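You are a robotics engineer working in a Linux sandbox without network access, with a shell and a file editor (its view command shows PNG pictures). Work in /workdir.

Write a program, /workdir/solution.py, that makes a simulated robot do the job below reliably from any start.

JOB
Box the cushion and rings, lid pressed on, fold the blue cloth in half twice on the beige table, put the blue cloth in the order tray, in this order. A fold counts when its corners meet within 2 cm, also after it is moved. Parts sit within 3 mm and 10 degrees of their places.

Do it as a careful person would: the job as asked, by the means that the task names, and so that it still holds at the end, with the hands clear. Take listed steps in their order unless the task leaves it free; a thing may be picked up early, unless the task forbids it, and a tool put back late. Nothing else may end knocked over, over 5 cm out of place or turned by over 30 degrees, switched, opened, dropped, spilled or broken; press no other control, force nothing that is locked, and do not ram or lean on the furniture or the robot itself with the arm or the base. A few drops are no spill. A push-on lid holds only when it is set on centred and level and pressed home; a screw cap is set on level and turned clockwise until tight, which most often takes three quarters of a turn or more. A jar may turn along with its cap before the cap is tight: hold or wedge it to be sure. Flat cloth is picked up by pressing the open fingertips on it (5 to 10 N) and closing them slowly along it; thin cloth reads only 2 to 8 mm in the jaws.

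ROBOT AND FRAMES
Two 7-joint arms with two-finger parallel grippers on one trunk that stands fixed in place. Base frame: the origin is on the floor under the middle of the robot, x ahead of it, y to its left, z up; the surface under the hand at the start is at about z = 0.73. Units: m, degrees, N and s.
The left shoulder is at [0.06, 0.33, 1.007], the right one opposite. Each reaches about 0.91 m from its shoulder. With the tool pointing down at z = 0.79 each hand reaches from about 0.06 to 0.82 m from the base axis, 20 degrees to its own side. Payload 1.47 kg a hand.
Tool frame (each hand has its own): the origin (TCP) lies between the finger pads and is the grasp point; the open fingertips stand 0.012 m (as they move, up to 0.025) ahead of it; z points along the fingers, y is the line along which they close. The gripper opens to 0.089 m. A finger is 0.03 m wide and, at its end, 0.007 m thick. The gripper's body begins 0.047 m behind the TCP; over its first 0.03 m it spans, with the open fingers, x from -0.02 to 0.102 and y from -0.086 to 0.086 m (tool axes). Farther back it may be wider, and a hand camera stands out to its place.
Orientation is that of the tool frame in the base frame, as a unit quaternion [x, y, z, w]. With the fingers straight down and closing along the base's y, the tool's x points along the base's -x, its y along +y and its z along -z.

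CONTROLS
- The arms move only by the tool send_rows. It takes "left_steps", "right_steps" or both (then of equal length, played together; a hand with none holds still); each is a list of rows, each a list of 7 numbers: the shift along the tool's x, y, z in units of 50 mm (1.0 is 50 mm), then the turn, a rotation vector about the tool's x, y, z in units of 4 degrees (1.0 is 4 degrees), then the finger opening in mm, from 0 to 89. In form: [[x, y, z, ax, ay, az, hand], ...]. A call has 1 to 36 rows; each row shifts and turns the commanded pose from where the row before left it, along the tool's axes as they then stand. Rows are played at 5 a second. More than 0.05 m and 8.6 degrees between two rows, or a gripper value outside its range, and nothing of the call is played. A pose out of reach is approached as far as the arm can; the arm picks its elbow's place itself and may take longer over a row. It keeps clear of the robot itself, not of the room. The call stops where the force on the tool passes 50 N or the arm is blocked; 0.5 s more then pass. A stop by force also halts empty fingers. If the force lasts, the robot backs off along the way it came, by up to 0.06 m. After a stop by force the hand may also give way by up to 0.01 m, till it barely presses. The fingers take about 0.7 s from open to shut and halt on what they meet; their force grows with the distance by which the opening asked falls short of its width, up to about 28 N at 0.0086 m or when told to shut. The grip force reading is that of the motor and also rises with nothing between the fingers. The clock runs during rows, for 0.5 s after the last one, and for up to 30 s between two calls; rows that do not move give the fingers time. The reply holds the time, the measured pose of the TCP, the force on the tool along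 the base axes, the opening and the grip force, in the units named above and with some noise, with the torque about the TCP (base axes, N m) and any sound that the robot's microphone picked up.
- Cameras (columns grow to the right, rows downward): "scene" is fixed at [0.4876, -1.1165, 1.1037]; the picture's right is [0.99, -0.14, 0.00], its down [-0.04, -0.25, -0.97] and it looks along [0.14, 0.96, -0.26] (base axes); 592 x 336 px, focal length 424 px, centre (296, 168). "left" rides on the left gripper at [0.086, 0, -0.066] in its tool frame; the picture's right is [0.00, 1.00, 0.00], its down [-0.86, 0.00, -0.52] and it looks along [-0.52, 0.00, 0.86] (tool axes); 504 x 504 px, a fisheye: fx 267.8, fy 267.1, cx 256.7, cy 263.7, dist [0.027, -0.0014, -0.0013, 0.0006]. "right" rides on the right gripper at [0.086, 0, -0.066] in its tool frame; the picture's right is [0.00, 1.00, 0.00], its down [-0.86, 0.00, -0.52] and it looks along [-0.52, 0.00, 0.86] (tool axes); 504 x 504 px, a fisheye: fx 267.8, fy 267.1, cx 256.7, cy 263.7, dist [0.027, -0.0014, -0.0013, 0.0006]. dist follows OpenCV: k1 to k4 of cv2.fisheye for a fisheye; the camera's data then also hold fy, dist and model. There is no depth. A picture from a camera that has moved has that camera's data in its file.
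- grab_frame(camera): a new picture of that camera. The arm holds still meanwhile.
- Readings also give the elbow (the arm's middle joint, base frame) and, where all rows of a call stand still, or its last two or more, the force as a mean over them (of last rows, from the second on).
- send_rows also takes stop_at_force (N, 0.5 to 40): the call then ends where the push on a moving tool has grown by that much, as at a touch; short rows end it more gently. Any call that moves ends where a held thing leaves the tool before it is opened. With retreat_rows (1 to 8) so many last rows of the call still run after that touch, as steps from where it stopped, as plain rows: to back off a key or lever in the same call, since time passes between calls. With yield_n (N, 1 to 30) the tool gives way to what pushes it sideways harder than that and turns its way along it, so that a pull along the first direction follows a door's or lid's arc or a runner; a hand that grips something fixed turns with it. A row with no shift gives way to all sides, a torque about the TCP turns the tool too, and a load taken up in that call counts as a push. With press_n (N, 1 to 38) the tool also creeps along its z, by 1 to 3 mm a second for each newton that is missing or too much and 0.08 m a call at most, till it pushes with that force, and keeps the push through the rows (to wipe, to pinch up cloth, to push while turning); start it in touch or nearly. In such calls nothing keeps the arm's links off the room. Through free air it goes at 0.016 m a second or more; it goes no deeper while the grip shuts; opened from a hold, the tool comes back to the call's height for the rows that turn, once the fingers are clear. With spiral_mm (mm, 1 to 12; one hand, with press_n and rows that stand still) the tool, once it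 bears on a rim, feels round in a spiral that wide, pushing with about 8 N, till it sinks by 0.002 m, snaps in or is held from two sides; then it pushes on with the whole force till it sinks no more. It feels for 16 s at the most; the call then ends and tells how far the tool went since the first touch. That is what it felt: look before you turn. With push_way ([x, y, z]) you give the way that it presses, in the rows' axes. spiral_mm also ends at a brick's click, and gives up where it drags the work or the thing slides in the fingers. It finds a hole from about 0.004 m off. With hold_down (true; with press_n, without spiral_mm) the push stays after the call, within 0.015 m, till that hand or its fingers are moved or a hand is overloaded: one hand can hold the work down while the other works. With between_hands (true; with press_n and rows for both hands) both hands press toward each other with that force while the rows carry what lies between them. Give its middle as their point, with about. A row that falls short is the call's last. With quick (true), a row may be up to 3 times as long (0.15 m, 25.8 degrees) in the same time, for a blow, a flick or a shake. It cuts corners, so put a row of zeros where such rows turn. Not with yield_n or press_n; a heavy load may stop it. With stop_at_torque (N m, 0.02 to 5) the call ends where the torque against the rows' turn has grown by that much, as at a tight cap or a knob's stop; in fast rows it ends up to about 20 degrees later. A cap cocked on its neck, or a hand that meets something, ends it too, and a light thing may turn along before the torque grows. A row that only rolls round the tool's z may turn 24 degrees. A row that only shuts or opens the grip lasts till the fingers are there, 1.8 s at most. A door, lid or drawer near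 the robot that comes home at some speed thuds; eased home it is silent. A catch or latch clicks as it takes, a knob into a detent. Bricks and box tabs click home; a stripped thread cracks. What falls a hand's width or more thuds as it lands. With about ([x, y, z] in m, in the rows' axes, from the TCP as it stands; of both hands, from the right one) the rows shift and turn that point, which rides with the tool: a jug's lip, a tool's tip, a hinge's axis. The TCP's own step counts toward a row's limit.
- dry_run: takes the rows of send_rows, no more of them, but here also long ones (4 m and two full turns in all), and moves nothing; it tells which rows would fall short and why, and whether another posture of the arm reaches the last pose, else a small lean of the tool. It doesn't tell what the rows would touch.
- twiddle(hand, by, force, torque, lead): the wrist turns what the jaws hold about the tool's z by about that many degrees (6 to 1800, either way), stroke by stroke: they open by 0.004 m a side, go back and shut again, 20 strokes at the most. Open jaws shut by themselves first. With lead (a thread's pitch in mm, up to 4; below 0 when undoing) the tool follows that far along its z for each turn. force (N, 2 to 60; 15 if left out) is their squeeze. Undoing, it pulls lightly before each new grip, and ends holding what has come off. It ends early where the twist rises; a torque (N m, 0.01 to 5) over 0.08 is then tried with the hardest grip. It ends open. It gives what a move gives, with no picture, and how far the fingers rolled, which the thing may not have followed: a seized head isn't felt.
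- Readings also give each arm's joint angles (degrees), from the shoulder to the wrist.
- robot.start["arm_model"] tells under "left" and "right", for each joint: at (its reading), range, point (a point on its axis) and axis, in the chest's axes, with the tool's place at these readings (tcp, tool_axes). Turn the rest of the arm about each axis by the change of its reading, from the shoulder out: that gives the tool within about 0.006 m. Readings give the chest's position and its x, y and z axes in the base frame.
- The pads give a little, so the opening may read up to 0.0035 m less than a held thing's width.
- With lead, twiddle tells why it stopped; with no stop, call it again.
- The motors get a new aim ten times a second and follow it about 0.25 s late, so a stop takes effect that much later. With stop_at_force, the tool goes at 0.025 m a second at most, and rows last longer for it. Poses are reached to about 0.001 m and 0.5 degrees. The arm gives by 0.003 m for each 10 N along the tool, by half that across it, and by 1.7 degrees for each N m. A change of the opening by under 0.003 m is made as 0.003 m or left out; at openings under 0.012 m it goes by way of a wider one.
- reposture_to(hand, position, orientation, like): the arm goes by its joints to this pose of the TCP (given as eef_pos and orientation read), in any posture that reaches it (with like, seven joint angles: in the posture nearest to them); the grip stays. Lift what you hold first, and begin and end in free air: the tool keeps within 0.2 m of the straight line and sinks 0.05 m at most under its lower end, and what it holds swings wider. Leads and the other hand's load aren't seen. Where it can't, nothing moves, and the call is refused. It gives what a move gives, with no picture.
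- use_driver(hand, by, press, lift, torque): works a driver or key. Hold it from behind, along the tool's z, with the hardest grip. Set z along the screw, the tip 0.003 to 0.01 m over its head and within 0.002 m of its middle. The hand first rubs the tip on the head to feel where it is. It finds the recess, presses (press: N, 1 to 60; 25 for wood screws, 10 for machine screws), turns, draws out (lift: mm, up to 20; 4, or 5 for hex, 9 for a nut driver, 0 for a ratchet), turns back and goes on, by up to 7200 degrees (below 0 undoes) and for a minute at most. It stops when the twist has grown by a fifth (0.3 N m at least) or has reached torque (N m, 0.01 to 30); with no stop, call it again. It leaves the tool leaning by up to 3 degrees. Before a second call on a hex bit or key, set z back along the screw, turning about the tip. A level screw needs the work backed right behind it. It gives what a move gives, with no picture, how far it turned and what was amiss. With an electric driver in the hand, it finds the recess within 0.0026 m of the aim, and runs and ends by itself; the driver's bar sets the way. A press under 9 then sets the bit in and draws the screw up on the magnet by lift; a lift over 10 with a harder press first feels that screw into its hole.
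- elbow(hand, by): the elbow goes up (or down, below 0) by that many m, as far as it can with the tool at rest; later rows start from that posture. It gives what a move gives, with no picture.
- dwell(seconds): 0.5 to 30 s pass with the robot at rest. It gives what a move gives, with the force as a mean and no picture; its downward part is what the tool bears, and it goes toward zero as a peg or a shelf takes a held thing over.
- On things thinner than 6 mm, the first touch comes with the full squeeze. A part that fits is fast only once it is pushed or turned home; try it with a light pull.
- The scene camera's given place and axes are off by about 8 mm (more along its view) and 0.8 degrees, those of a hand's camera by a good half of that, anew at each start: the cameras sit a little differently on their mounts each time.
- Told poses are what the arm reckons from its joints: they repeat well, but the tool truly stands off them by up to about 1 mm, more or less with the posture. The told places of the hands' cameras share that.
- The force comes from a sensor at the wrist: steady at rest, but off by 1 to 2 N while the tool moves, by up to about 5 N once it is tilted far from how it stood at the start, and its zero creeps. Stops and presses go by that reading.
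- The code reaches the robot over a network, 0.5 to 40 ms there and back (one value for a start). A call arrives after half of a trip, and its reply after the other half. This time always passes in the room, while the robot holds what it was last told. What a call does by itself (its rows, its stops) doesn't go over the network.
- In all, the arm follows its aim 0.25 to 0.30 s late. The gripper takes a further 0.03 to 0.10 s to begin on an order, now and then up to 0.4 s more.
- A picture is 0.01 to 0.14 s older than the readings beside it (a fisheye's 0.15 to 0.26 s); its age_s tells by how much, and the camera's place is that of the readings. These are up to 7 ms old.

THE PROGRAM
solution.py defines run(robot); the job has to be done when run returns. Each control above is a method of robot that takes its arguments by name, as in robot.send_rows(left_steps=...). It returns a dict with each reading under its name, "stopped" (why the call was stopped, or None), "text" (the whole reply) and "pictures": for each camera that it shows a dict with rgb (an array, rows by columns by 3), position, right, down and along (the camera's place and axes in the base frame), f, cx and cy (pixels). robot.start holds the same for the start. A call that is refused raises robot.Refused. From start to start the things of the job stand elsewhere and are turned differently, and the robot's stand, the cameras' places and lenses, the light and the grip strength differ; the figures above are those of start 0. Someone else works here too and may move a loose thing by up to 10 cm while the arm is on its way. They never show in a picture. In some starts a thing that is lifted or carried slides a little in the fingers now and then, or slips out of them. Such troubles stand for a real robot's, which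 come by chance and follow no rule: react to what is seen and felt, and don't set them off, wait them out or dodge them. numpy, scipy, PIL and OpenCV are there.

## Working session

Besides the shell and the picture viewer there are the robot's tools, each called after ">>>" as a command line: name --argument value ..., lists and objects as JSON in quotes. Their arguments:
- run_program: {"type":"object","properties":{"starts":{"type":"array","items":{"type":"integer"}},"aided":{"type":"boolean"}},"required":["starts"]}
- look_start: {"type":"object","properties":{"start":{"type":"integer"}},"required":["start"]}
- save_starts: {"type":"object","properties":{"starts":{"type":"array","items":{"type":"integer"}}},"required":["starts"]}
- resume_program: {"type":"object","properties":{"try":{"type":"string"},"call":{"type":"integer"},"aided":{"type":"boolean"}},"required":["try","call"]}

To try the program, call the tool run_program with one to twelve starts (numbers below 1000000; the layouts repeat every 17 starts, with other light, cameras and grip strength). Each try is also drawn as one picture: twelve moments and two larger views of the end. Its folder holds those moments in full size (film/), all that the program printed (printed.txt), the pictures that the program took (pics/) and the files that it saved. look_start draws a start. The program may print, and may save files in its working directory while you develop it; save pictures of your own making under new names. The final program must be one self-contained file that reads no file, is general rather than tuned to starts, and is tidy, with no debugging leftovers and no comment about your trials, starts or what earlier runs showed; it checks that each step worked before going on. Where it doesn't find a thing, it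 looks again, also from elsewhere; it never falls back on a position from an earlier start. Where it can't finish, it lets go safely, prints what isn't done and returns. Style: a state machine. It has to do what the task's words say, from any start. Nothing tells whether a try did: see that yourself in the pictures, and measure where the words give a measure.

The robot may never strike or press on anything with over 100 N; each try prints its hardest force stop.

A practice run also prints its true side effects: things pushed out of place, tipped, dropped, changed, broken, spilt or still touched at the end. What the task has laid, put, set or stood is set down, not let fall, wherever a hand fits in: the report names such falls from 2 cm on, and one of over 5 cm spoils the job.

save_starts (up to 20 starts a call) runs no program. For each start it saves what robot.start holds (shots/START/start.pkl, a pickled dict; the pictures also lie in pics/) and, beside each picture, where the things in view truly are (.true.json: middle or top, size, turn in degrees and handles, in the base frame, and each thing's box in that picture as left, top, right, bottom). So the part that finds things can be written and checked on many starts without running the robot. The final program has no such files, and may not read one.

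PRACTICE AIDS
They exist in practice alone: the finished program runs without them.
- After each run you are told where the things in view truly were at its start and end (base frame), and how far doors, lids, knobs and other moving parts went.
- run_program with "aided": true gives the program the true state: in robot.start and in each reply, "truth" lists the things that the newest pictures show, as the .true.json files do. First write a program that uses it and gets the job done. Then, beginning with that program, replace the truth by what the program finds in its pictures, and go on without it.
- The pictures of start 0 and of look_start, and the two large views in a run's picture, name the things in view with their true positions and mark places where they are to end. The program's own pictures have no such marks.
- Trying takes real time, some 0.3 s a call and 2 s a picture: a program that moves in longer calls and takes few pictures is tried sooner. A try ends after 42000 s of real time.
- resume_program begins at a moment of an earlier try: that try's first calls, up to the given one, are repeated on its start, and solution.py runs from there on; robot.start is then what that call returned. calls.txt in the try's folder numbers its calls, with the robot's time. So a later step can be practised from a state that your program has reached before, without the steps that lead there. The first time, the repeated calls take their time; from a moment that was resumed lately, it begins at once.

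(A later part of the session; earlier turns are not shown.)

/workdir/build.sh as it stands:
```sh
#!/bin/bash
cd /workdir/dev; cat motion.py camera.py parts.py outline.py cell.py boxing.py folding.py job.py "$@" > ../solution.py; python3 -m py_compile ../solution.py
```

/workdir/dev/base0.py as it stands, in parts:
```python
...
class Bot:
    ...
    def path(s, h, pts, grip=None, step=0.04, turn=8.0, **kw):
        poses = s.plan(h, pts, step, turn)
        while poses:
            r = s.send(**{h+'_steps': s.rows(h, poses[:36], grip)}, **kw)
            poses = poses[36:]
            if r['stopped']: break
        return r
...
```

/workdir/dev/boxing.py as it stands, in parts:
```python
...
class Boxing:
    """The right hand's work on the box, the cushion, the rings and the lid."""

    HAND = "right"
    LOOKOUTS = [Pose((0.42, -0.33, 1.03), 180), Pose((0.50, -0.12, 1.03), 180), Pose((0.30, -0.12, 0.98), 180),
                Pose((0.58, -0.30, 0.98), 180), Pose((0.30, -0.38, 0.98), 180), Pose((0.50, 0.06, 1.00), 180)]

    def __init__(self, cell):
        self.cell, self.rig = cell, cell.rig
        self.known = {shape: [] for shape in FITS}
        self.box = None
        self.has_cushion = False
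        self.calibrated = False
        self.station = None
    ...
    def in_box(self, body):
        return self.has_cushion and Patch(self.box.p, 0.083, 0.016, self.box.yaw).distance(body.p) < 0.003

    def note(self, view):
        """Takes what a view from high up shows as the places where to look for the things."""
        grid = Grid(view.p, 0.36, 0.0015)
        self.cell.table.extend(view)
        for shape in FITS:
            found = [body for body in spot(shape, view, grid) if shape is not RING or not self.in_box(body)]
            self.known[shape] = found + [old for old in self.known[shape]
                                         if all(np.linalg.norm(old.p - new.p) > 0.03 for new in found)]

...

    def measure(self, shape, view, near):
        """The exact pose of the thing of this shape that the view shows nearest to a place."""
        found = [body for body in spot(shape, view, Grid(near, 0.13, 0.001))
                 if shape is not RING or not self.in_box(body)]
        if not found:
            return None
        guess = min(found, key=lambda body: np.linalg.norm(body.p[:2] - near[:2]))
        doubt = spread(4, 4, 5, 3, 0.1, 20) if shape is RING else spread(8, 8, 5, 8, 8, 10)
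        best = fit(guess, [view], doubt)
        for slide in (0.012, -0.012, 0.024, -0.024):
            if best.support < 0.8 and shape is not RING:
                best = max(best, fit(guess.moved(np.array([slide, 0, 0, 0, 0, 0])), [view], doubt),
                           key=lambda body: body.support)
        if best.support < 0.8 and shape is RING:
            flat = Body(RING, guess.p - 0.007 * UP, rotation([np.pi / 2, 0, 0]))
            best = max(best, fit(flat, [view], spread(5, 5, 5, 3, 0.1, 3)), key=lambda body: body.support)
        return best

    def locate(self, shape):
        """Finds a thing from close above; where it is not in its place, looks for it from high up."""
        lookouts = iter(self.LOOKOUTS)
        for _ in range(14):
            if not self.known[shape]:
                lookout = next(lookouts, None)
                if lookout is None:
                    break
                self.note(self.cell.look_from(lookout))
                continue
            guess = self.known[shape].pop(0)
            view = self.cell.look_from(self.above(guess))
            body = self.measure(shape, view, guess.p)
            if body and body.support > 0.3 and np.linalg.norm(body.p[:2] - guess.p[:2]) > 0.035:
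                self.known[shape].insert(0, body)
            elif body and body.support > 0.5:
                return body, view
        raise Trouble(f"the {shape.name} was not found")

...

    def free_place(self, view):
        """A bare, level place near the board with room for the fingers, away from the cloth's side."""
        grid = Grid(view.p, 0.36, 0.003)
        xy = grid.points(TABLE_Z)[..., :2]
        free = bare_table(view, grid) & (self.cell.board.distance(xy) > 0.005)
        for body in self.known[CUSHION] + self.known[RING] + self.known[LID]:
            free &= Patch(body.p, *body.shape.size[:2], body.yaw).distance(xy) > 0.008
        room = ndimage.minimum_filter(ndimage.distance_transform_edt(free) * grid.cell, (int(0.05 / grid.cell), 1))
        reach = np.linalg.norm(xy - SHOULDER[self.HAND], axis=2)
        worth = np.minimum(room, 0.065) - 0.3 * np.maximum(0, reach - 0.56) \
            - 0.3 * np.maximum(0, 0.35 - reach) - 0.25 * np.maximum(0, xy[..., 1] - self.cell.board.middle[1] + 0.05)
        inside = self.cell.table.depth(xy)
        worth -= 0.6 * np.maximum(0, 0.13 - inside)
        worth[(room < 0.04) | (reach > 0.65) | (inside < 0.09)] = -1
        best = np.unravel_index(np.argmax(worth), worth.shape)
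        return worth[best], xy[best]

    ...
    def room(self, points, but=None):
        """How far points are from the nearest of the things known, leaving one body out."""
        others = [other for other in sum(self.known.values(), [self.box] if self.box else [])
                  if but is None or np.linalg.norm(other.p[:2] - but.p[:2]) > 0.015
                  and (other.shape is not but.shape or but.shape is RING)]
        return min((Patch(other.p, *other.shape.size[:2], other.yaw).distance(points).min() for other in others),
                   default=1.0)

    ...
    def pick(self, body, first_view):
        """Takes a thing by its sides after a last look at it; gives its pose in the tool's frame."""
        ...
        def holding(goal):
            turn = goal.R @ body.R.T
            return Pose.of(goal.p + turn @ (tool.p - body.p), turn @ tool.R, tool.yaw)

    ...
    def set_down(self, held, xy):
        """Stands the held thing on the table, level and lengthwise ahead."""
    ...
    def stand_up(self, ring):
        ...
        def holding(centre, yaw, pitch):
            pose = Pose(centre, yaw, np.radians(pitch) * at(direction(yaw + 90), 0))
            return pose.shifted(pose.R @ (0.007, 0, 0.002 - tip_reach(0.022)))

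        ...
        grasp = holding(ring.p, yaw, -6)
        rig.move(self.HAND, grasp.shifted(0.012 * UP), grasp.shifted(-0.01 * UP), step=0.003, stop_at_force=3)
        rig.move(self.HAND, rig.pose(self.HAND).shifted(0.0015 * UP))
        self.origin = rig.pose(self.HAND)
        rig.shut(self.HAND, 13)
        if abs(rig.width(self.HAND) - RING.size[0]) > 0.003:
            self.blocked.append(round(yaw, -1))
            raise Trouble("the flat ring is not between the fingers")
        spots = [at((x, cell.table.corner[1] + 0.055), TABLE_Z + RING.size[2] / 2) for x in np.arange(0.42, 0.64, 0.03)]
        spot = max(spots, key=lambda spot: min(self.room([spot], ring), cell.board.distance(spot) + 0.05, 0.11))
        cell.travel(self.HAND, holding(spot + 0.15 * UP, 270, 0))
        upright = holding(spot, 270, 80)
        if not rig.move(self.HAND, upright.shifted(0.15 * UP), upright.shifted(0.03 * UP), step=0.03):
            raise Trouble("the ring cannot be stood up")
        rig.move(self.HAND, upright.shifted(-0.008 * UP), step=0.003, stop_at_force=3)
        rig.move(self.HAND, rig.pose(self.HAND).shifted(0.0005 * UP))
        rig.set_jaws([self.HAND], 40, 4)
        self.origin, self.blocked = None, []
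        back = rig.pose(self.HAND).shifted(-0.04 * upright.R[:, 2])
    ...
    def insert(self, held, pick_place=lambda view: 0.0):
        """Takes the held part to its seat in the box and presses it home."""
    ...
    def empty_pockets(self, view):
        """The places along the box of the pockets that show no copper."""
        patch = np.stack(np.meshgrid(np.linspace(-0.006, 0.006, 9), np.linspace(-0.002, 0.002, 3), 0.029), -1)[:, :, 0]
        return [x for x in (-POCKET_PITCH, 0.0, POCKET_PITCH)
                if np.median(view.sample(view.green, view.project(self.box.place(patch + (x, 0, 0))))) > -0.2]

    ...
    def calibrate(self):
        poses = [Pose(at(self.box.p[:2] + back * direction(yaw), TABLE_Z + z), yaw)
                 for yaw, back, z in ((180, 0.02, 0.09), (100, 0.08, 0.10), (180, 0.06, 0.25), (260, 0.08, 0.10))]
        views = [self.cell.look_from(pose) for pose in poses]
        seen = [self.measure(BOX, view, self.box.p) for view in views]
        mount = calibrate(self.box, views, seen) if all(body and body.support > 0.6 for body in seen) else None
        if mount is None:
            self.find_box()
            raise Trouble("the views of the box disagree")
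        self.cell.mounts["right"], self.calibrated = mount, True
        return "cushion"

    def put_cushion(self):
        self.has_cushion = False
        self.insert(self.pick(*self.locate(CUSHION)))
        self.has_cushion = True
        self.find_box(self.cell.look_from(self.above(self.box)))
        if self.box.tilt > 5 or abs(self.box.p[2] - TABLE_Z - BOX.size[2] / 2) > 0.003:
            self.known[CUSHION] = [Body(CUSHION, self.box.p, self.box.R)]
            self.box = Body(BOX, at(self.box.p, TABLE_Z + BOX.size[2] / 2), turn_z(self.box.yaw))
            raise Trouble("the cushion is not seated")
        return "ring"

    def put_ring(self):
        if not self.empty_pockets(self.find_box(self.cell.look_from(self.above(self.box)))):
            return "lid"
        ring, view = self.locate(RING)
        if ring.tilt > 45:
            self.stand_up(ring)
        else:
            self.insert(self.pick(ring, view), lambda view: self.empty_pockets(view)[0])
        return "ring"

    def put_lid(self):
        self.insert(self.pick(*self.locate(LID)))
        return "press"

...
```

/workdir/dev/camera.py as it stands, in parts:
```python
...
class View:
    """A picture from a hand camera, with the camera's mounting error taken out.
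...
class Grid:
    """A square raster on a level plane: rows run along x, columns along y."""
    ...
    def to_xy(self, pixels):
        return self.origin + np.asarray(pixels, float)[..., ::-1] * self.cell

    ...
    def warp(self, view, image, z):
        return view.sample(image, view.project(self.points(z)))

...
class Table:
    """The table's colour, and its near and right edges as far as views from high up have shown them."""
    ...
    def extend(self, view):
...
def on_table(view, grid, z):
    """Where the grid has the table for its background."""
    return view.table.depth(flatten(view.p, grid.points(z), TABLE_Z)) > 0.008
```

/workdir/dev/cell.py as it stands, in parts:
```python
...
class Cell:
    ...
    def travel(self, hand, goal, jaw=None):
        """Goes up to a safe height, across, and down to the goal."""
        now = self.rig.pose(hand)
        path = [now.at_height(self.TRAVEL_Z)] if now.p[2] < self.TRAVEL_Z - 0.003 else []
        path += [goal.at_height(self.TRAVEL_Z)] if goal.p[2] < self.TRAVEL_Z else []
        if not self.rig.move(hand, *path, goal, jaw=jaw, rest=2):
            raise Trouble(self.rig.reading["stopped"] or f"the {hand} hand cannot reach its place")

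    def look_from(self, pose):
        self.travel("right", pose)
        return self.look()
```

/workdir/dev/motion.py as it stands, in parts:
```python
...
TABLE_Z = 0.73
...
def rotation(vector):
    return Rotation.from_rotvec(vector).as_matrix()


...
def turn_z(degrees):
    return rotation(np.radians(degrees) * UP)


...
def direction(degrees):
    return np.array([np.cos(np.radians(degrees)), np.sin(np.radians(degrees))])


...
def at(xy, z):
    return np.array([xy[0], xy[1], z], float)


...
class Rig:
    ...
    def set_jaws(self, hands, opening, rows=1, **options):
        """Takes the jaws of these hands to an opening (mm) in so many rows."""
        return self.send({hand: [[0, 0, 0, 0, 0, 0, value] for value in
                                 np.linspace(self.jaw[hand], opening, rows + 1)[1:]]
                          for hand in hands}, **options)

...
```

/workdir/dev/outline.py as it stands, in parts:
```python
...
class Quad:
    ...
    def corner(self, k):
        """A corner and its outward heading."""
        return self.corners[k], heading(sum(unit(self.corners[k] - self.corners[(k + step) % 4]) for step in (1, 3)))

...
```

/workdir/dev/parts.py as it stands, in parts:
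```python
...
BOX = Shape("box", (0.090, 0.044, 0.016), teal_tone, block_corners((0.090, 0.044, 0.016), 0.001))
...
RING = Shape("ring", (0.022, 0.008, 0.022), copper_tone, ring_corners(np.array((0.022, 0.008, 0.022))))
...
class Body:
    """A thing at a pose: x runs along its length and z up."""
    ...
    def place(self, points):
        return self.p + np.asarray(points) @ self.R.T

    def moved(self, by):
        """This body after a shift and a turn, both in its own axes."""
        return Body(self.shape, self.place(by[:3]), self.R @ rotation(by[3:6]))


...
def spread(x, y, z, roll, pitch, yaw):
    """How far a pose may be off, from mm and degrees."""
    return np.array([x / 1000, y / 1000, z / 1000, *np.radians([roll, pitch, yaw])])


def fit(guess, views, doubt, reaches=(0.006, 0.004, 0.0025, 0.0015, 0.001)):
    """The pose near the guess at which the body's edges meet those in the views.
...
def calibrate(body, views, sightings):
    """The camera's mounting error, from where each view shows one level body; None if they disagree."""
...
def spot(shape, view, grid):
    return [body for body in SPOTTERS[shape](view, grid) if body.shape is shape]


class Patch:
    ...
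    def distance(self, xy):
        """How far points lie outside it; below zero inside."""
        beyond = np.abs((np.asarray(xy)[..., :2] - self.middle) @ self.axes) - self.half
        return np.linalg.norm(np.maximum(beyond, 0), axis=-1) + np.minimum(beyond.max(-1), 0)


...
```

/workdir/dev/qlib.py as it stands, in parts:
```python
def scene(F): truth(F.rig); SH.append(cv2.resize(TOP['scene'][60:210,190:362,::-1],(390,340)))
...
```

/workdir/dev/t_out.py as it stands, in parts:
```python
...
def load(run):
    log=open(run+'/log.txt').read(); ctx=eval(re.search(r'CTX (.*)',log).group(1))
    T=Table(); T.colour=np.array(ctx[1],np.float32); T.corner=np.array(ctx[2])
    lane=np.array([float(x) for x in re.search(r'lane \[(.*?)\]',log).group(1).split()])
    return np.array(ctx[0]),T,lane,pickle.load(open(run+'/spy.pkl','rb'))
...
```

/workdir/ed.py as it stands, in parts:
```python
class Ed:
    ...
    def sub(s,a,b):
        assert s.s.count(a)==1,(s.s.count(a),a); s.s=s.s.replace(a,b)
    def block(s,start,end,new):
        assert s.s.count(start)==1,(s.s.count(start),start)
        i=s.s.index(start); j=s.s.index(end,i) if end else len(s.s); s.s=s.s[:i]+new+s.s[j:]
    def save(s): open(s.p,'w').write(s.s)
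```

```bash
cd /workdir; sed -n '/^def calibrate/,/^def /p' dev/parts.py; sed -n '/^def spot_rings/,/^def /p' dev/parts.py; sed -n '/^def spot(/,/^def /p' dev/parts.py; grep -h " calibrate \[" runs/080*/log.txt | cut -c8-; sed -n '38,58p;83,100p' runs/080_start48/log.txt | cut -c1-150; python3 - <<'E'
import pickle
P=pickle.load(open('runs/080_start48/spy.pkl','rb'))
for t,h,pic,T,R in P:
    if 150<t<235: print(round(t),R['right_eef_pos'],[(x['centre'],x['tilt']) for x in T if x['name']=='copper ring'])
E
```

```text
def calibrate(body, views, sightings):
    """The camera's mounting error, from where each view shows one level body; None if they disagree."""
    body_doubt, mount_doubt = spread(20, 20, 0.2, 0.2, 0.2, 10), spread(4, 4, 4, 0.5, 0.5, 0.5)
    edges = [Edges(view, facing(seen, body.R[:, 0]), 0.001) for view, seen in zip(views, sightings)]

    def costs(trial, soft):
        for view in views:
            view.remount(trial[6:] * mount_doubt)
        return np.concatenate([trial] + [e.costs(body.moved(trial[:6] * body_doubt), soft) for e in edges])

    change = np.zeros(12)
    for soft in (10.0, 1.0):
        change = least_squares(costs, change, args=(soft,)).x
    agree = np.percentile(np.abs(costs(change, 1.0)), 85) < 0.9
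    return change[6:] * mount_doubt if agree else None


# --------------------------------------------------------------------------
# Spotting the things in a picture
# --------------------------------------------------------------------------

def long_side(points):
def spot_rings(view, grid):
    """Small patches of a redder hue than wood has, the clearest first."""
    z = TABLE_Z + 0.016
    copper = np.minimum(-view.green, 0.6 * view.blue - view.green) * (view.level > -2.0)
    copper = grid.warp(view, copper, z)
    near, far = (cv2.GaussianBlur(copper, (0, 0), width / grid.cell) for width in (0.003, 0.015))
    peak = (near - np.maximum(far, 0)) * on_table(view, grid, z)
    found = []
    for row, column in np.argwhere((peak > 0.09) & (peak == ndimage.maximum_filter(peak, int(0.034 / grid.cell)))):
        middle = grid.to_xy((column, row))
        points = grid.to_xy(np.argwhere(copper > 0.5 * near[row, column])[:, ::-1])
        for _ in range(3):
            inside = points[np.linalg.norm(points - middle, axis=1) < 0.017]
            middle = inside.mean(0) if len(inside) else middle
        if len(inside) * grid.cell ** 2 > 0.00005:
            yaw = heading(np.linalg.svd(inside - middle, full_matrices=False)[2][0])
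            found.append(Body(RING, at(middle, z), turn_z(yaw), peak[row, column]))
    return sorted(found, key=lambda ring: -ring.support)


SPOTTERS = {BOX: spot_teal, LID: spot_teal, CUSHION: spot_cushion, RING: spot_rings}


def spot(shape, view, grid):
def spot(shape, view, grid):
    return [body for body in SPOTTERS[shape](view, grid) if body.shape is shape]


class Patch:
    """A rectangle on the table: the footprint of the board, the tray or a part."""

    def __init__(self, middle, length, width, yaw):
        self.middle, self.half, self.yaw = np.asarray(middle)[:2], np.array([length, width]) / 2, yaw
        self.axes = turn_z(yaw)[:2, :2]
        self.corners = self.middle + rectangle(length, width, 0)[:, :2] @ self.axes.T

    def distance(self, xy):
        """How far points lie outside it; below zero inside."""
        beyond = np.abs((np.asarray(xy)[..., :2] - self.middle) @ self.axes) - self.half
        return np.linalg.norm(np.maximum(beyond, 0), axis=-1) + np.minimum(beyond.max(-1), 0)


def patch_of(grid, mask, sizes):
calibrate [ 1.8 -3.2 -6.6] [-0.31 -0.5   0.06]
calibrate [ -2.   -4.  -10.3] [-0.3   0.17 -0.55]
calibrate [  1.1  -0.7 -11.4] [ 0.13 -0.21  0.25]
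calibrate [-3.1  3.3 -4.9] [-0.08  0.46 -0.02]
calibrate [ 3.   3.4 -3.1] [-0.13 -0.24 -0.25]
calibrate [-0.1 -2.2 11.7] [-0.76  0.16 -0.07]
calibrate [0.2 4.1 5.9] [ 0.05 -0.19  0.01]
calibrate [ 2.4 -0.1  0.4] [-0.16  0.14 -0.27]
calibrate [-1.8  1.4  2.3] [-0.09 -0.13 -0.5 ]
calibrate [ 4.8  0.3 -8.5] [ 0.55  0.49 -0.29]
calibrate [ 1.3  3.8 -1.2] [-0.61  0.08  0.04]
calibrate [-2.9 -5.2 -4.8] [-0.08 -0.38  0.06]
 102.8 enter_by_corner stop False F [0.2 0.2 0.2]
 104.8 sink short -0.3 off [0.  5.8] stop True
ring
 109.3 begin
 110.9 find_box box [ 0.6145 -0.1456  0.7378] yaw -2.6 tilt 0.9 sup 0.00 err [ 0.5 -0.6 -0.2] 0.4 truetilt 0
 110.9 empty_pockets [0.0, 0.0263]
 113.0 measure ring [ 0.4251 -0.1478  0.748 ] yaw -30.2 tilt 0.1 sup 1.00 err [-0.9 -0.8 -2. ] -0.2 truetilt 0
 120.6 shut w 0.008 F 28.3
 122.8 find_box box [ 0.6141 -0.1455  0.7378] yaw -2.7 tilt 0.6 sup 0.00 err [ 0.1 -0.5 -0.2] 0.3 truetilt 0
 122.8 see_held ring [ 0.5509 -0.1435  0.8112] yaw -2.8 tilt 0.6 sup 0.95 err [-1.1 -0.5  0.2] 1.2 truetilt 0 inhand [11.2  0.5 27.9] was [11.8  0.  2
 122.8 empty_pockets [0.0, 0.0263]
 127.9 sink short 5.0 off [-0.3  0.9] stop True
 133.2 find_box box [ 0.6139 -0.1444  0.7379] yaw -2.6 tilt 0.6 sup 0.00 err [-0.1 -0.4 -0.1] 0.4 truetilt 0
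 133.2 see_held ring [ 0.5504 -0.1421  0.8123] yaw -2.8 tilt 0.0 sup 0.85 err [-0.6 -1.1  0.3] 0.2 truetilt 0 inhand [11.7  0.4 27.6] was [11.8  0.  2
 133.2 empty_pockets [-0.0263, 0.0, 0.0263]
 137.5 sink short 10.9 off [-0.   0.5] stop True
 143.6 enter_by_corner stop False F [ 0.  -0.1  0.6]
 145.7 sink short 0.2 off [0.2 4.8] stop True
ring
 150.2 begin
 151.6 find_box box [ 0.6154 -0.1403  0.7377] yaw -5.3 tilt 0.5 sup 0.00 err [-0.6 -0.3 -0.3] 0.7 truetilt 0
  trouble: the right hand cannot reach its place
 222.1 send {'stopped in row 5 (left hand)': 'the force on the tool passed its limit at 50 N (the readings are from after the stop) (hand on the other
ring
 222.1 begin
 225.2 find_box box [ 0.6173 -0.1355  0.7379] yaw -5.4 tilt 0.1 sup 0.00 err [-0.7 -0.5 -0.1] -0.4 truetilt 0
 225.2 empty_pockets [0.0263]
 230.1 measure None
 239.5 measure None
 244.6 measure None
 249.7 measure None
 252.3 send {'right hand out of reach, approached as far as the arm can': 'row 10 (row 10: the arm would meet the other arm; short by 0.01 m and 1.0 d
  trouble: the right hand cannot reach its place
 254.0 send {'right hand out of reach, approached as far as the arm can': 'row 2 (row 2: the arm would meet the other arm; short by 0.021 m and 0.0 de
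ring
 254.0 begin
 257.0 find_box box [ 0.6175 -0.1351  0.7382] yaw -5.4 tilt 0.2 sup 0.00 err [-0.5 -0.1  0.2] -0.4 truetilt 0
 257.0 empty_pockets [0.0263]
 262.0 measure None
152 [0.5386, -0.1403, 0.8401] [([0.556, -0.16, 0.734], 90), ([0.589, -0.137, 0.758], 1), ([0.278, -0.159, 0.741], 0)]
154 [0.2235, -0.2064, 0.8394] [([0.556, -0.16, 0.734], 90), ([0.589, -0.137, 0.758], 1), ([0.278, -0.159, 0.741], 0)]
158 [0.2777, -0.1602, 0.7996] [([0.556, -0.16, 0.734], 90), ([0.589, -0.137, 0.758], 1), ([0.278, -0.159, 0.741], 0)]
167 [0.5404, -0.1334, 0.8384] [([0.556, -0.16, 0.734], 90), ([0.589, -0.137, 0.758], 1), ([0.541, -0.133, 0.811], 2)]
186 [0.5406, -0.1335, 0.8393] [([0.556, -0.16, 0.734], 90), ([0.592, -0.132, 0.758], 0), ([0.617, -0.135, 0.758], 0)]
188 [0.4195, -0.3299, 1.03] [([0.556, -0.16, 0.734], 90), ([0.592, -0.132, 0.758], 0), ([0.617, -0.135, 0.758], 0)]
191 [0.4842, -0.1897, 0.8398] [([0.556, -0.16, 0.734], 90), ([0.592, -0.132, 0.758], 0), ([0.617, -0.135, 0.758], 0)]
193 [0.4994, -0.1195, 1.0296] [([0.556, -0.16, 0.734], 90), ([0.592, -0.132, 0.758], 0), ([0.617, -0.135, 0.758], 0)]
195 [0.3005, -0.1192, 0.9808] [([0.556, -0.16, 0.734], 90), ([0.592, -0.132, 0.758], 0), ([0.617, -0.135, 0.758], 0)]
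198 [0.5797, -0.3002, 0.9786] [([0.556, -0.16, 0.734], 90), ([0.592, -0.132, 0.758], 0), ([0.617, -0.135, 0.758], 0)]
200 [0.4882, -0.189, 0.8407] [([0.556, -0.16, 0.734], 90), ([0.592, -0.132, 0.758], 0), ([0.617, -0.135, 0.758], 0)]
203 [0.2998, -0.3791, 0.9801] [([0.556, -0.16, 0.734], 90), ([0.592, -0.132, 0.758], 0), ([0.617, -0.135, 0.758], 0)]
205 [0.4784, -0.1917, 0.8392] [([0.556, -0.16, 0.734], 90), ([0.592, -0.132, 0.758], 0), ([0.617, -0.135, 0.758], 0)]
208 [0.4991, 0.0596, 1.0009] [([0.556, -0.16, 0.734], 90), ([0.592, -0.132, 0.758], 0), ([0.617, -0.135, 0.758], 0)]
210 [0.4863, -0.178, 0.8393] [([0.556, -0.16, 0.734], 90), ([0.592, -0.132, 0.758], 0), ([0.617, -0.135, 0.758], 0)]
215 [0.4104, 0.2131, 0.9705] [([0.556, -0.16, 0.734], 90), ([0.592, -0.132, 0.758], 0), ([0.617, -0.135, 0.758], 0)]
218 [0.5442, -0.1288, 0.841] [([0.556, -0.16, 0.734], 90), ([0.592, -0.132, 0.758], 0), ([0.617, -0.135, 0.758], 0)]
222 [0.4331, 0.2228, 0.9542] [([0.556, -0.16, 0.734], 90), ([0.592, -0.132, 0.758], 0), ([0.617, -0.135, 0.758], 0)]
225 [0.5423, -0.1292, 0.839] [([0.556, -0.16, 0.734], 90), ([0.592, -0.132, 0.758], 0), ([0.617, -0.135, 0.758], 0)]
228 [0.419, -0.3288, 1.0308] [([0.556, -0.16, 0.734], 90), ([0.592, -0.132, 0.758], 0), ([0.617, -0.135, 0.758], 0)]
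230 [0.484, -0.19, 0.8398] [([0.556, -0.16, 0.734], 90), ([0.592, -0.132, 0.758], 0), ([0.617, -0.135, 0.758], 0)]
232 [0.5004, -0.1193, 1.0304] [([0.556, -0.16, 0.734], 90), ([0.592, -0.132, 0.758], 0), ([0.617, -0.135, 0.758], 0)]
234 [0.2996, -0.1209, 0.9794] [([0.556, -0.16, 0.734], 90), ([0.592, -0.132, 0.758], 0), ([0.617, -0.135, 0.758], 0)]
```

```bash
cd /workdir; ./build.sh; rm -f v/a.png; python3 - <<'E'
import pickle,cv2,numpy as np,re
from solution import *
out=[]
for n,ts in ((48,(191,198)),(53,(58,95))):
    P=pickle.load(open(f'runs/080_start{n}/spy.pkl','rb'))
    T=Table(); T.extend(View(P[0][2],np.zeros(6),T))
    for t0 in ts:
        t,h,pic,Tr,R=min(P,key=lambda p:abs(p[0]-t0)); out.append(pic['rgb'][40:440,50:450,::-1])
        if n==48:
            v=View(pic,np.array([.0011,-.0007,-.0114,0,0,0]),T,T.colour); g=Grid((0.556,-0.16),0.13,0.001); z=TABLE_Z+.016
            c=g.warp(v,np.minimum(-v.green,0.6*v.blue-v.green)*(v.level>-2),z); a,b=(cv2.GaussianBlur(c,(0,0),w) for w in (3,15)); pk=a-np.maximum(b,0)
            print(t,pk[110:150,110:150].max(),[(b.p.round(3),round(float(b.support),2)) for b in spot(RING,v,g)])
cv2.imwrite('v/a.png',np.hstack(out))
P=pickle.load(open('runs/080_start53/spy.pkl','rb'))
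for t,h,pic,Tr,R in P:
    if 24<t<64: print(round(t),R['right_eef_pos'],[(x['centre']) for x in Tr if x['name']=='ring box'])
E
```

```text
190.9 0.05062889 [(array([ 0.616, -0.132,  0.746]), 0.21)]
198.0 0.13882905 [(array([ 0.611, -0.127,  0.746]), 0.22), (array([ 0.558, -0.167,  0.746]), 0.14)]
26 [0.686, -0.2268, 0.8094] [[0.686, -0.227, 0.792]]
36 [0.6663, -0.2276, 0.819] [[0.687, -0.23, 0.738]]
39 [0.6713, -0.1491, 0.83] [[0.687, -0.23, 0.738]]
42 [0.6258, -0.2274, 0.9807] [[0.687, -0.23, 0.738]]
46 [0.6724, -0.3056, 0.8294] [[0.687, -0.23, 0.738]]
49 [0.6107, -0.2274, 0.8398] [[0.687, -0.23, 0.738]]
50 [0.6104, -0.2271, 0.9702] [[0.687, -0.23, 0.738]]
53 [0.6692, -0.228, 0.8198] [[0.687, -0.23, 0.738]]
56 [0.6744, -0.1488, 0.8299] [[0.687, -0.23, 0.738]]
60 [0.6279, -0.2277, 0.9795] [[0.687, -0.23, 0.738]]
63 [0.6744, -0.3058, 0.8302] [[0.687, -0.23, 0.738]]
```

View /workdir/v/a.png

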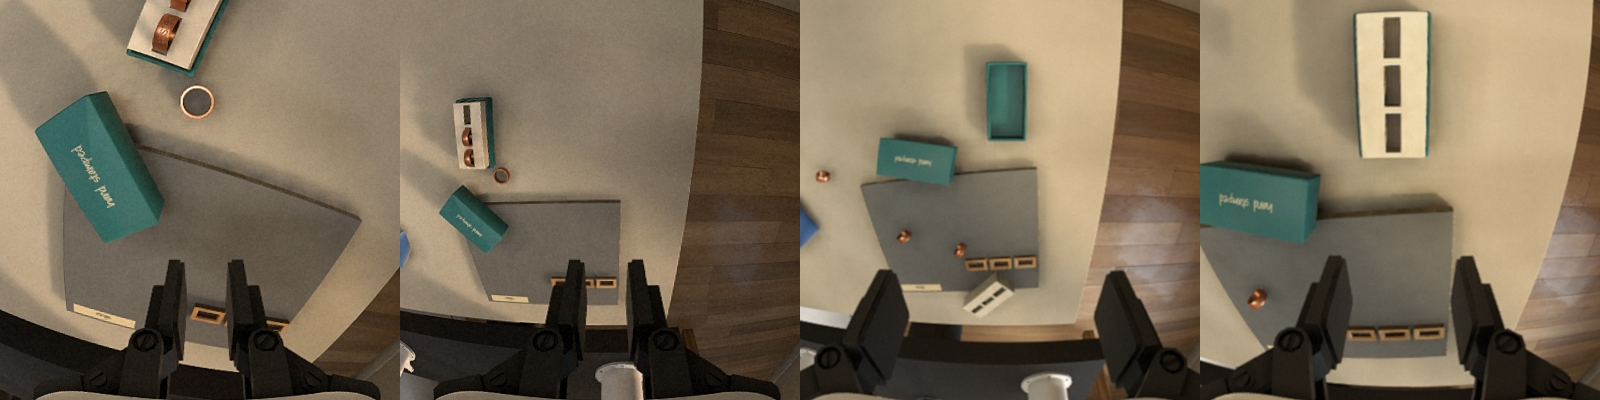

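```bash
cd /workdir; cat ed.py; python3 - <<'E'
from ed import Ed
e=Ed('parts.py')
e.sub('''    """Small patches of a redder hue than wood has, the clearest first."""''','''    """Small patches or circles of a redder hue than wood has, the clearest first."""''')
e.sub('''    peak = (near - np.maximum(far, 0)) * on_table(view, grid, z)
''','''    steps = np.arange(-12, 13) * grid.cell
    circle = np.exp(-((np.hypot(steps[:, None], steps) - 0.0095) / 0.0013) ** 2)
    near = np.maximum(near, cv2.filter2D(copper, -1, circle / circle.sum()))
    peak = (near - np.maximum(far, 0)) * on_table(view, grid, z)
''')
e.save()
E
./build.sh; python3 - <<'E'
import pickle,cv2,numpy as np,re,glob
from solution import *
P=pickle.load(open(f'runs/080_start48/spy.pkl','rb'))
T=Table(); T.extend(View(P[0][2],np.zeros(6),T))
class C: pass
B=Boxing.__new__(Boxing); B.has_cushion=True; B.box=Body(BOX,(0.6175,-0.1358,0.738),turn_z(-5.4))
for t0 in (188,191,200,205,210):
    t,h,pic,Tr,R=min(P,key=lambda p:abs(p[0]-t0))
    v=View(pic,np.array([.0011,-.0007,-.0114,*np.radians([.13,-.21,.25])]),T,T.colour)
    print(t,[(b.p.round(3),round(float(b.support),2)) for b in spot(RING,v,Grid((0.556,-0.16),0.13,0.001))])
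    b=B.measure(RING,v,np.array([0.556,-0.16,0.74])); print('   ',b and (b.p.round(4),round(b.tilt),b.support))
# false positives / misses over many pictures
fp=ms=n=0; err=[]
for r in sorted(glob.glob('runs/080*/spya.pkl')):
    P=pickle.load(open(r,'rb'))
    if not P: continue
    T=Table()
    for t,h,pic,Tr,R in P[:2]: T.extend(View(pic,np.zeros(6),T))
    for t,h,pic,Tr,R in P[:2]:
        v=View(pic,np.zeros(6),T,T.colour); S=spot(RING,v,Grid(v.p,0.36,0.0015)); G=[np.array(x['centre']) for x in Tr if x['name']=='copper ring']
        d=[min([np.linalg.norm((b.p-g)[:2]) for g in G] or [1]) for b in S]; n+=1
        fp+=sum(x>0.02 for x in d); err+=[x for x in d if x<=0.02]
        if any(x>0.02 for x in d): print(r[5:16],[(b.p.round(2),round(float(b.support),2)) for b,x in zip(S,d) if x>0.02])
print(n,fp,len(err),np.mean(err))
E
```

```text
class Ed:
    def __init__(s,p): s.p='/workdir/dev/'+p; s.s=open(s.p).read()
    def sub(s,a,b):
        assert s.s.count(a)==1,(s.s.count(a),a); s.s=s.s.replace(a,b)
    def block(s,start,end,new):
        assert s.s.count(start)==1,(s.s.count(start),start)
        i=s.s.index(start); j=s.s.index(end,i) if end else len(s.s); s.s=s.s[:i]+new+s.s[j:]
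    def save(s): open(s.p,'w').write(s.s)
188.3 [(array([ 0.597, -0.124,  0.746]), 0.22), (array([ 0.555, -0.167,  0.746]), 0.1)]
    (array([ 0.5604, -0.168 ,  0.7457]), 0, np.float64(0.8461538461538461))
190.9 [(array([ 0.618, -0.132,  0.746]), 0.21)]
    None
200.2 [(array([ 0.616, -0.132,  0.746]), 0.21), (array([ 0.594, -0.13 ,  0.746]), 0.2)]
    None
205.3 [(array([ 0.594, -0.13 ,  0.746]), 0.2)]
    None
210.4 [(array([ 0.615, -0.134,  0.746]), 0.21), (array([ 0.557, -0.16 ,  0.746]), 0.11)]
    (array([ 0.5558, -0.16  ,  0.7377]), 90, np.float64(1.0))
20 0 59 0.006740568591429214
```

```bash
cd /workdir; sed -n '/^def fit(/,/^def /p' dev/parts.py | head -30; python3 - <<'E'
import pickle,cv2,numpy as np,re,glob
from solution import *
P=pickle.load(open(f'runs/080_start48/spy.pkl','rb'))
T=Table(); T.extend(View(P[0][2],np.zeros(6),T))
for t0 in (188,191,200,205,210):
    t,h,pic,Tr,R=min(P,key=lambda p:abs(p[0]-t0))
    v=View(pic,np.array([.0011,-.0007,-.0114,*np.radians([.13,-.21,.25])]),T,T.colour)
    g=Grid((0.556,-0.16),0.06,0.001); z=TABLE_Z+.016
    c=g.warp(v,np.minimum(-v.green,0.6*v.blue-v.green)*(v.level>-2),z); far=np.maximum(cv2.GaussianBlur(c,(0,0),15),0)
    steps=np.arange(-14,15)*g.cell; o=[]
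    for r in (0.0085,0.0095,0.0102):
        k=np.exp(-((np.hypot(steps[:,None],steps)-r)/0.001)**2); a=cv2.filter2D(c,-1,k/k.sum())
        o.append(round(float((a-far)[50:70,50:70].max()),3))
    print(t,o,round(float(far[60,60]),3),round(float(c[45:75,45:75].max()),2))
E
```

```text
def fit(guess, views, doubt, reaches=(0.006, 0.004, 0.0025, 0.0015, 0.001)):
    """The pose near the guess at which the body's edges meet those in the views.

    Its support is the share of its edge points that found a clear edge there.
    """
    change = np.zeros(6)
    for reach in reaches:
        edges = [Edges(view, guess.moved(change * doubt), reach) for view in views]

        def costs(trial):
            body = guess.moved(trial * doubt)
            return np.concatenate([trial] + [e.costs(body, max(0.7, reach / e.pixel / 3)) for e in edges])

        change = least_squares(costs, change, max_nfev=8).x
    body = guess.moved(change * doubt)
    body.support = min(np.mean((np.abs(e.misfit(body)) < 1.3) & (e.weight > 0.25)) for e in edges)
    return body


def calibrate(body, views, sightings):
188.3 [0.097, 0.097, 0.089] 0.0 0.16
190.9 [0.067, 0.056, 0.05] 0.0 0.15
200.2 [0.076, 0.067, 0.059] 0.0 0.16
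205.3 [0.068, 0.047, 0.046] 0.0 0.17
210.4 [0.121, 0.116, 0.099] 0.0 0.2
```

```bash
cd /workdir; python3 - <<'E'
from ed import Ed
e=Ed('parts.py')
e.sub('Small patches or circles of','Small patches of')
e.sub('''    steps = np.arange(-12, 13) * grid.cell
    circle = np.exp(-((np.hypot(steps[:, None], steps) - 0.0095) / 0.0013) ** 2)
    near = np.maximum(near, cv2.filter2D(copper, -1, circle / circle.sum()))
''','')
e.save()
e=Ed('boxing.py')
e.block('    def measure(self, shape, view, near):','    def locate(','''    def measure(self, shape, view, near):
        """The exact pose of the thing of this shape that the view shows nearest to a place."""
        found = [body for body in spot(shape, view, Grid(near, 0.13, 0.001))
                 if shape is not RING or not self.in_box(body)]
        best = min(found, key=lambda body: np.linalg.norm(body.p[:2] - near[:2]), default=None)
        if best:
            guess, doubt = best, spread(4, 4, 5, 3, 0.1, 20) if shape is RING else spread(8, 8, 5, 8, 8, 10)
            best = fit(guess, [view], doubt)
            for slide in (0.012, -0.012, 0.024, -0.024):
                if best.support < 0.8 and shape is not RING:
                    best = max(best, fit(guess.moved(np.array([slide, 0, 0, 0, 0, 0])), [view], doubt),
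                               key=lambda body: body.support)
        if shape is RING and not (best and best.support > 0.8 and np.linalg.norm(best.p[:2] - near[:2]) < 0.02):
            return self.flat_ring(view, best.p if best and np.linalg.norm(best.p[:2] - near[:2]) < 0.02 else near) or best
        return best

    def flat_ring(self, view, near):
        """A ring that lies flat near a place: from above it is too thin a line to be spotted by its colour."""
        for shift in [(0, 0)] + [0.007 * direction(way) for way in range(0, 360, 60)]:
            guess = Body(RING, at(near[:2] + shift, TABLE_Z + 0.008), rotation([np.pi / 2, 0, 0]))
            ring = fit(guess, [view], spread(5, 5, 5, 3, 0.1, 3))
            if ring.support > 0.85:
                return ring
        return None

''')
e.sub('''            found = [body for body in spot(shape, view, grid) if shape is not RING or not self.in_box(body)]
''','''            found = [body for body in spot(shape, view, grid)
                     if (shape is not RING or not self.in_box(body)) and body.p[1] < self.FARTHEST_LEFT]
''')
e.sub('''    HAND = "right"
''','''    HAND = "right"
    FARTHEST_LEFT = 0.2
''')
e.sub('''        views = [self.cell.look_from(pose) for pose in poses]
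        seen = [self.measure(BOX, view, self.box.p) for view in views]
        mount = calibrate(self.box, views, seen) if''','''        self.rig.set_jaws([self.HAND], 89)
        views = [self.cell.look_from(pose) for pose in poses]
        seen = [self.measure(BOX, view, self.box.p) for view in views]
        mount = calibrate(self.level_box(), views, seen) if''')
e.sub('''            self.box = Body(BOX, at(self.box.p, TABLE_Z + BOX.size[2] / 2), turn_z(self.box.yaw))
''','''            self.box = self.level_box()
''')
e.sub('''    def free_place(self, view):''','''    def level_box(self):
        return Body(BOX, at(self.box.p, TABLE_Z + BOX.size[2] / 2), turn_z(self.box.yaw))

    def spare_place(self, ring):
        """A place for a ring near the table's right edge, clear of the other things."""
        places = [at((x, self.cell.table.corner[1] + 0.055), TABLE_Z + RING.size[2] / 2) for x in np.arange(0.42, 0.7, 0.03)]
        return max(places, key=lambda place: min(self.room([place], ring), self.cell.board.distance(place) + 0.05, 0.11))

    def free_place(self, view):''')
e.block('''        spots = [at((x, cell.table.corner[1]''','''        cell.travel(self.HAND, holding(spot + 0.15''','''        spot = self.spare_place(ring)
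''')
e.block('''        else:
            self.insert(self.pick(ring, view), lambda''','''    def put_lid''','''            return "ring"
        held = self.pick(ring, view)
        if abs(held.p[0]) > 0.004:
            self.known[RING].insert(0, self.set_down(held, self.spare_place(ring)))
        else:
            self.insert(held, lambda view: self.empty_pockets(view)[0])
        return "ring"

''')
e.save()
E
./build.sh; python3 - <<'E'
import pickle,cv2,numpy as np,re,glob,json
from solution import *
P=pickle.load(open(f'runs/080_start48/spy.pkl','rb'))
T=Table(); T.extend(View(P[0][2],np.zeros(6),T))
B=Boxing.__new__(Boxing); B.has_cushion=True; B.box=Body(BOX,(0.6175,-0.1358,0.738),turn_z(-5.4))
for t0 in (191,200,205,210):
    t,h,pic,Tr,R=min(P,key=lambda p:abs(p[0]-t0))
    v=View(pic,np.array([.0011,-.0007,-.0114,*np.radians([.13,-.21,.25])]),T,T.colour)
    for near in ((0.556,-0.167,0.74),(0.548,-0.152,0.74),(0.52,-0.1,0.74),(0.45,-0.25,0.74)):
        b=B.measure(RING,v,np.array(near)); print(t,near,b and (b.p.round(4),round(b.tilt),round(b.support,2)))
ys=[]
for f in glob.glob('shots/*/pics/*scene.true.json'):
    J=json.load(open(f)); J=J if isinstance(J,list) else J.get('things',J)
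    ys+=[x['centre'][1] for x in J if 'ring' in x['name'] and 'centre' in x]
print(np.sort(ys)[-8:])
E
grep -h "see_held ring" runs/080*/log.txt runs/069*/log.txt | sed 's/.*was \[//' | awk '{printf "%s ",$1}'
```

```text
190.9 (0.556, -0.167, 0.74) None
190.9 (0.548, -0.152, 0.74) (array([ 0.5552, -0.1612,  0.7286]), 90, np.float64(0.88))
190.9 (0.52, -0.1, 0.74) None
190.9 (0.45, -0.25, 0.74) None
200.2 (0.556, -0.167, 0.74) None
200.2 (0.548, -0.152, 0.74) None
200.2 (0.52, -0.1, 0.74) None
200.2 (0.45, -0.25, 0.74) None
205.3 (0.556, -0.167, 0.74) None
205.3 (0.548, -0.152, 0.74) (array([ 0.5553, -0.1618,  0.7269]), 90, np.float64(0.88))
205.3 (0.52, -0.1, 0.74) None
205.3 (0.45, -0.25, 0.74) None
210.4 (0.556, -0.167, 0.74) (array([ 0.5557, -0.16  ,  0.7373]), 90, np.float64(1.0))
210.4 (0.548, -0.152, 0.74) (array([ 0.5557, -0.16  ,  0.7374]), 90, np.float64(1.0))
210.4 (0.52, -0.1, 0.74) None
210.4 (0.45, -0.25, 0.74) None
[-0.051 -0.05  -0.032 -0.028  0.01   0.023  0.03   0.099]
0.3 -0.5 -0.8 0.3 -0.1 -0.5 -0.1 11.8 11.8 -0.5 -0. -0.3 0.3 0.1 0.1 -0.7 0.3 0.2 0.1 -0.4 -0.4 -0.3 0.5 -0.1 -0.2 0.2 0.1 -0. 0.2 0.6 0.2 -0.1 -0. 0.2 -0.4 0. -0.2 -0.7 0.3 -0.2 -0.4 0.3 0.2 0.2 -0.7 -0.4 0.3 -0.4 0.3 0.3 -0.3 -0.4 0.2 0.2 -0.2 0. 0. -0.4 0.1 0.2 0.1 0. 0.1 0.1 -0.4 -0.2 0.2 0. -0.2 -0.1 
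```

```bash
cd /workdir; cat > dev/t_flat.py <<'E'
import pickle,cv2,numpy as np,re,glob,json,sys
sys.path.insert(0,'/workdir')
from solution import *
def resp(v,near,z):
    g=Grid(near,0.035,0.0005); red=g.warp(v,-v.green,z)
    steps=np.arange(-32,33)*g.cell; r=np.hypot(steps[:,None],steps); a=np.arctan2(steps[:,None],steps)
    R=[]
    for k in range(6):
        sector=np.cos(a-k*np.pi/3)>0.85
        rim,out=(np.exp(-((r-x)/0.001)**2)*sector for x in (0.0098,0.014))
        R.append(cv2.filter2D(red,-1,rim/rim.sum()-out/out.sum()))
    m=np.min(R,0); m[:32]=m[-32:]=0; m[:,:32]=m[:,-32:]=0
    i=np.unravel_index(np.argmax(m),m.shape); return g.to_xy(i[::-1]).round(4),round(float(m.max()),3)
P=pickle.load(open(f'runs/080_start48/spy.pkl','rb'))
T=Table(); T.extend(View(P[0][2],np.zeros(6),T))
for t0 in (188,191,198,200,205,210):
    t,h,pic,Tr,R=min(P,key=lambda p:abs(p[0]-t0))
    v=View(pic,np.array([.0011,-.0007,-.0114,*np.radians([.13,-.21,.25])]),T,T.colour)
    print(t,[resp(v,n,0.738) for n in ((0.556,-0.167),(0.52,-0.1),(0.45,-0.25),(0.59,-0.13))])
for t0 in (113,154):
    t,h,pic,Tr,R=min(P,key=lambda p:abs(p[0]-t0))
    v=View(pic,np.array([.0011,-.0007,-.0114,*np.radians([.13,-.21,.25])]),T,T.colour)
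    print(t,[resp(v,x['centre'],x['centre'][2]-0.003) for x in Tr if x['name']=='copper ring'])
P=[p for r in glob.glob('runs/0[27]*/spy*.pkl') if 0 for p in pickle.load(open(r,'rb'))]
E
python3 dev/t_flat.py
```

```text
188.3 [(array([ 0.556, -0.163]), 0.074), (array([ 0.53  , -0.1165]), 0.016), (array([ 0.442, -0.259]), 0.004), (array([ 0.598, -0.118]), 0.046)]
190.9 [(array([ 0.558 , -0.1615]), 0.036), (array([ 0.5335, -0.1125]), 0.024), (array([ 0.435, -0.233]), 0.013), (array([ 0.5965, -0.122 ]), 0.011)]
198.0 [(array([ 0.557, -0.161]), 0.193), (array([ 0.5355, -0.1135]), 0.02), (array([ 0.452, -0.241]), 0.002), (array([ 0.586 , -0.1185]), 0.039)]
200.2 [(array([ 0.557 , -0.1615]), 0.052), (array([ 0.5315, -0.116 ]), 0.022), (array([ 0.4425, -0.2385]), 0.008), (array([ 0.594, -0.123]), 0.01)]
205.3 [(array([ 0.556 , -0.1625]), 0.039), (array([ 0.5335, -0.114 ]), 0.024), (array([ 0.4555, -0.242 ]), 0.004), (array([ 0.596 , -0.1285]), 0.01)]
210.4 [(array([ 0.5565, -0.1605]), 0.133), (array([ 0.5315, -0.1165]), 0.018), (array([ 0.458 , -0.2455]), 0.005), (array([ 0.608, -0.124]), 0.01)]
113.0 [(array([ 0.59 , -0.157]), 0.0), (array([ 0.425, -0.149]), 0.017), (array([ 0.2735, -0.16  ]), 0.279)]
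154.3 [(array([ 0.521, -0.195]), 0.0), (array([ 0.554, -0.172]), 0.0), (array([ 0.2765, -0.1685]), 0.004)]
```

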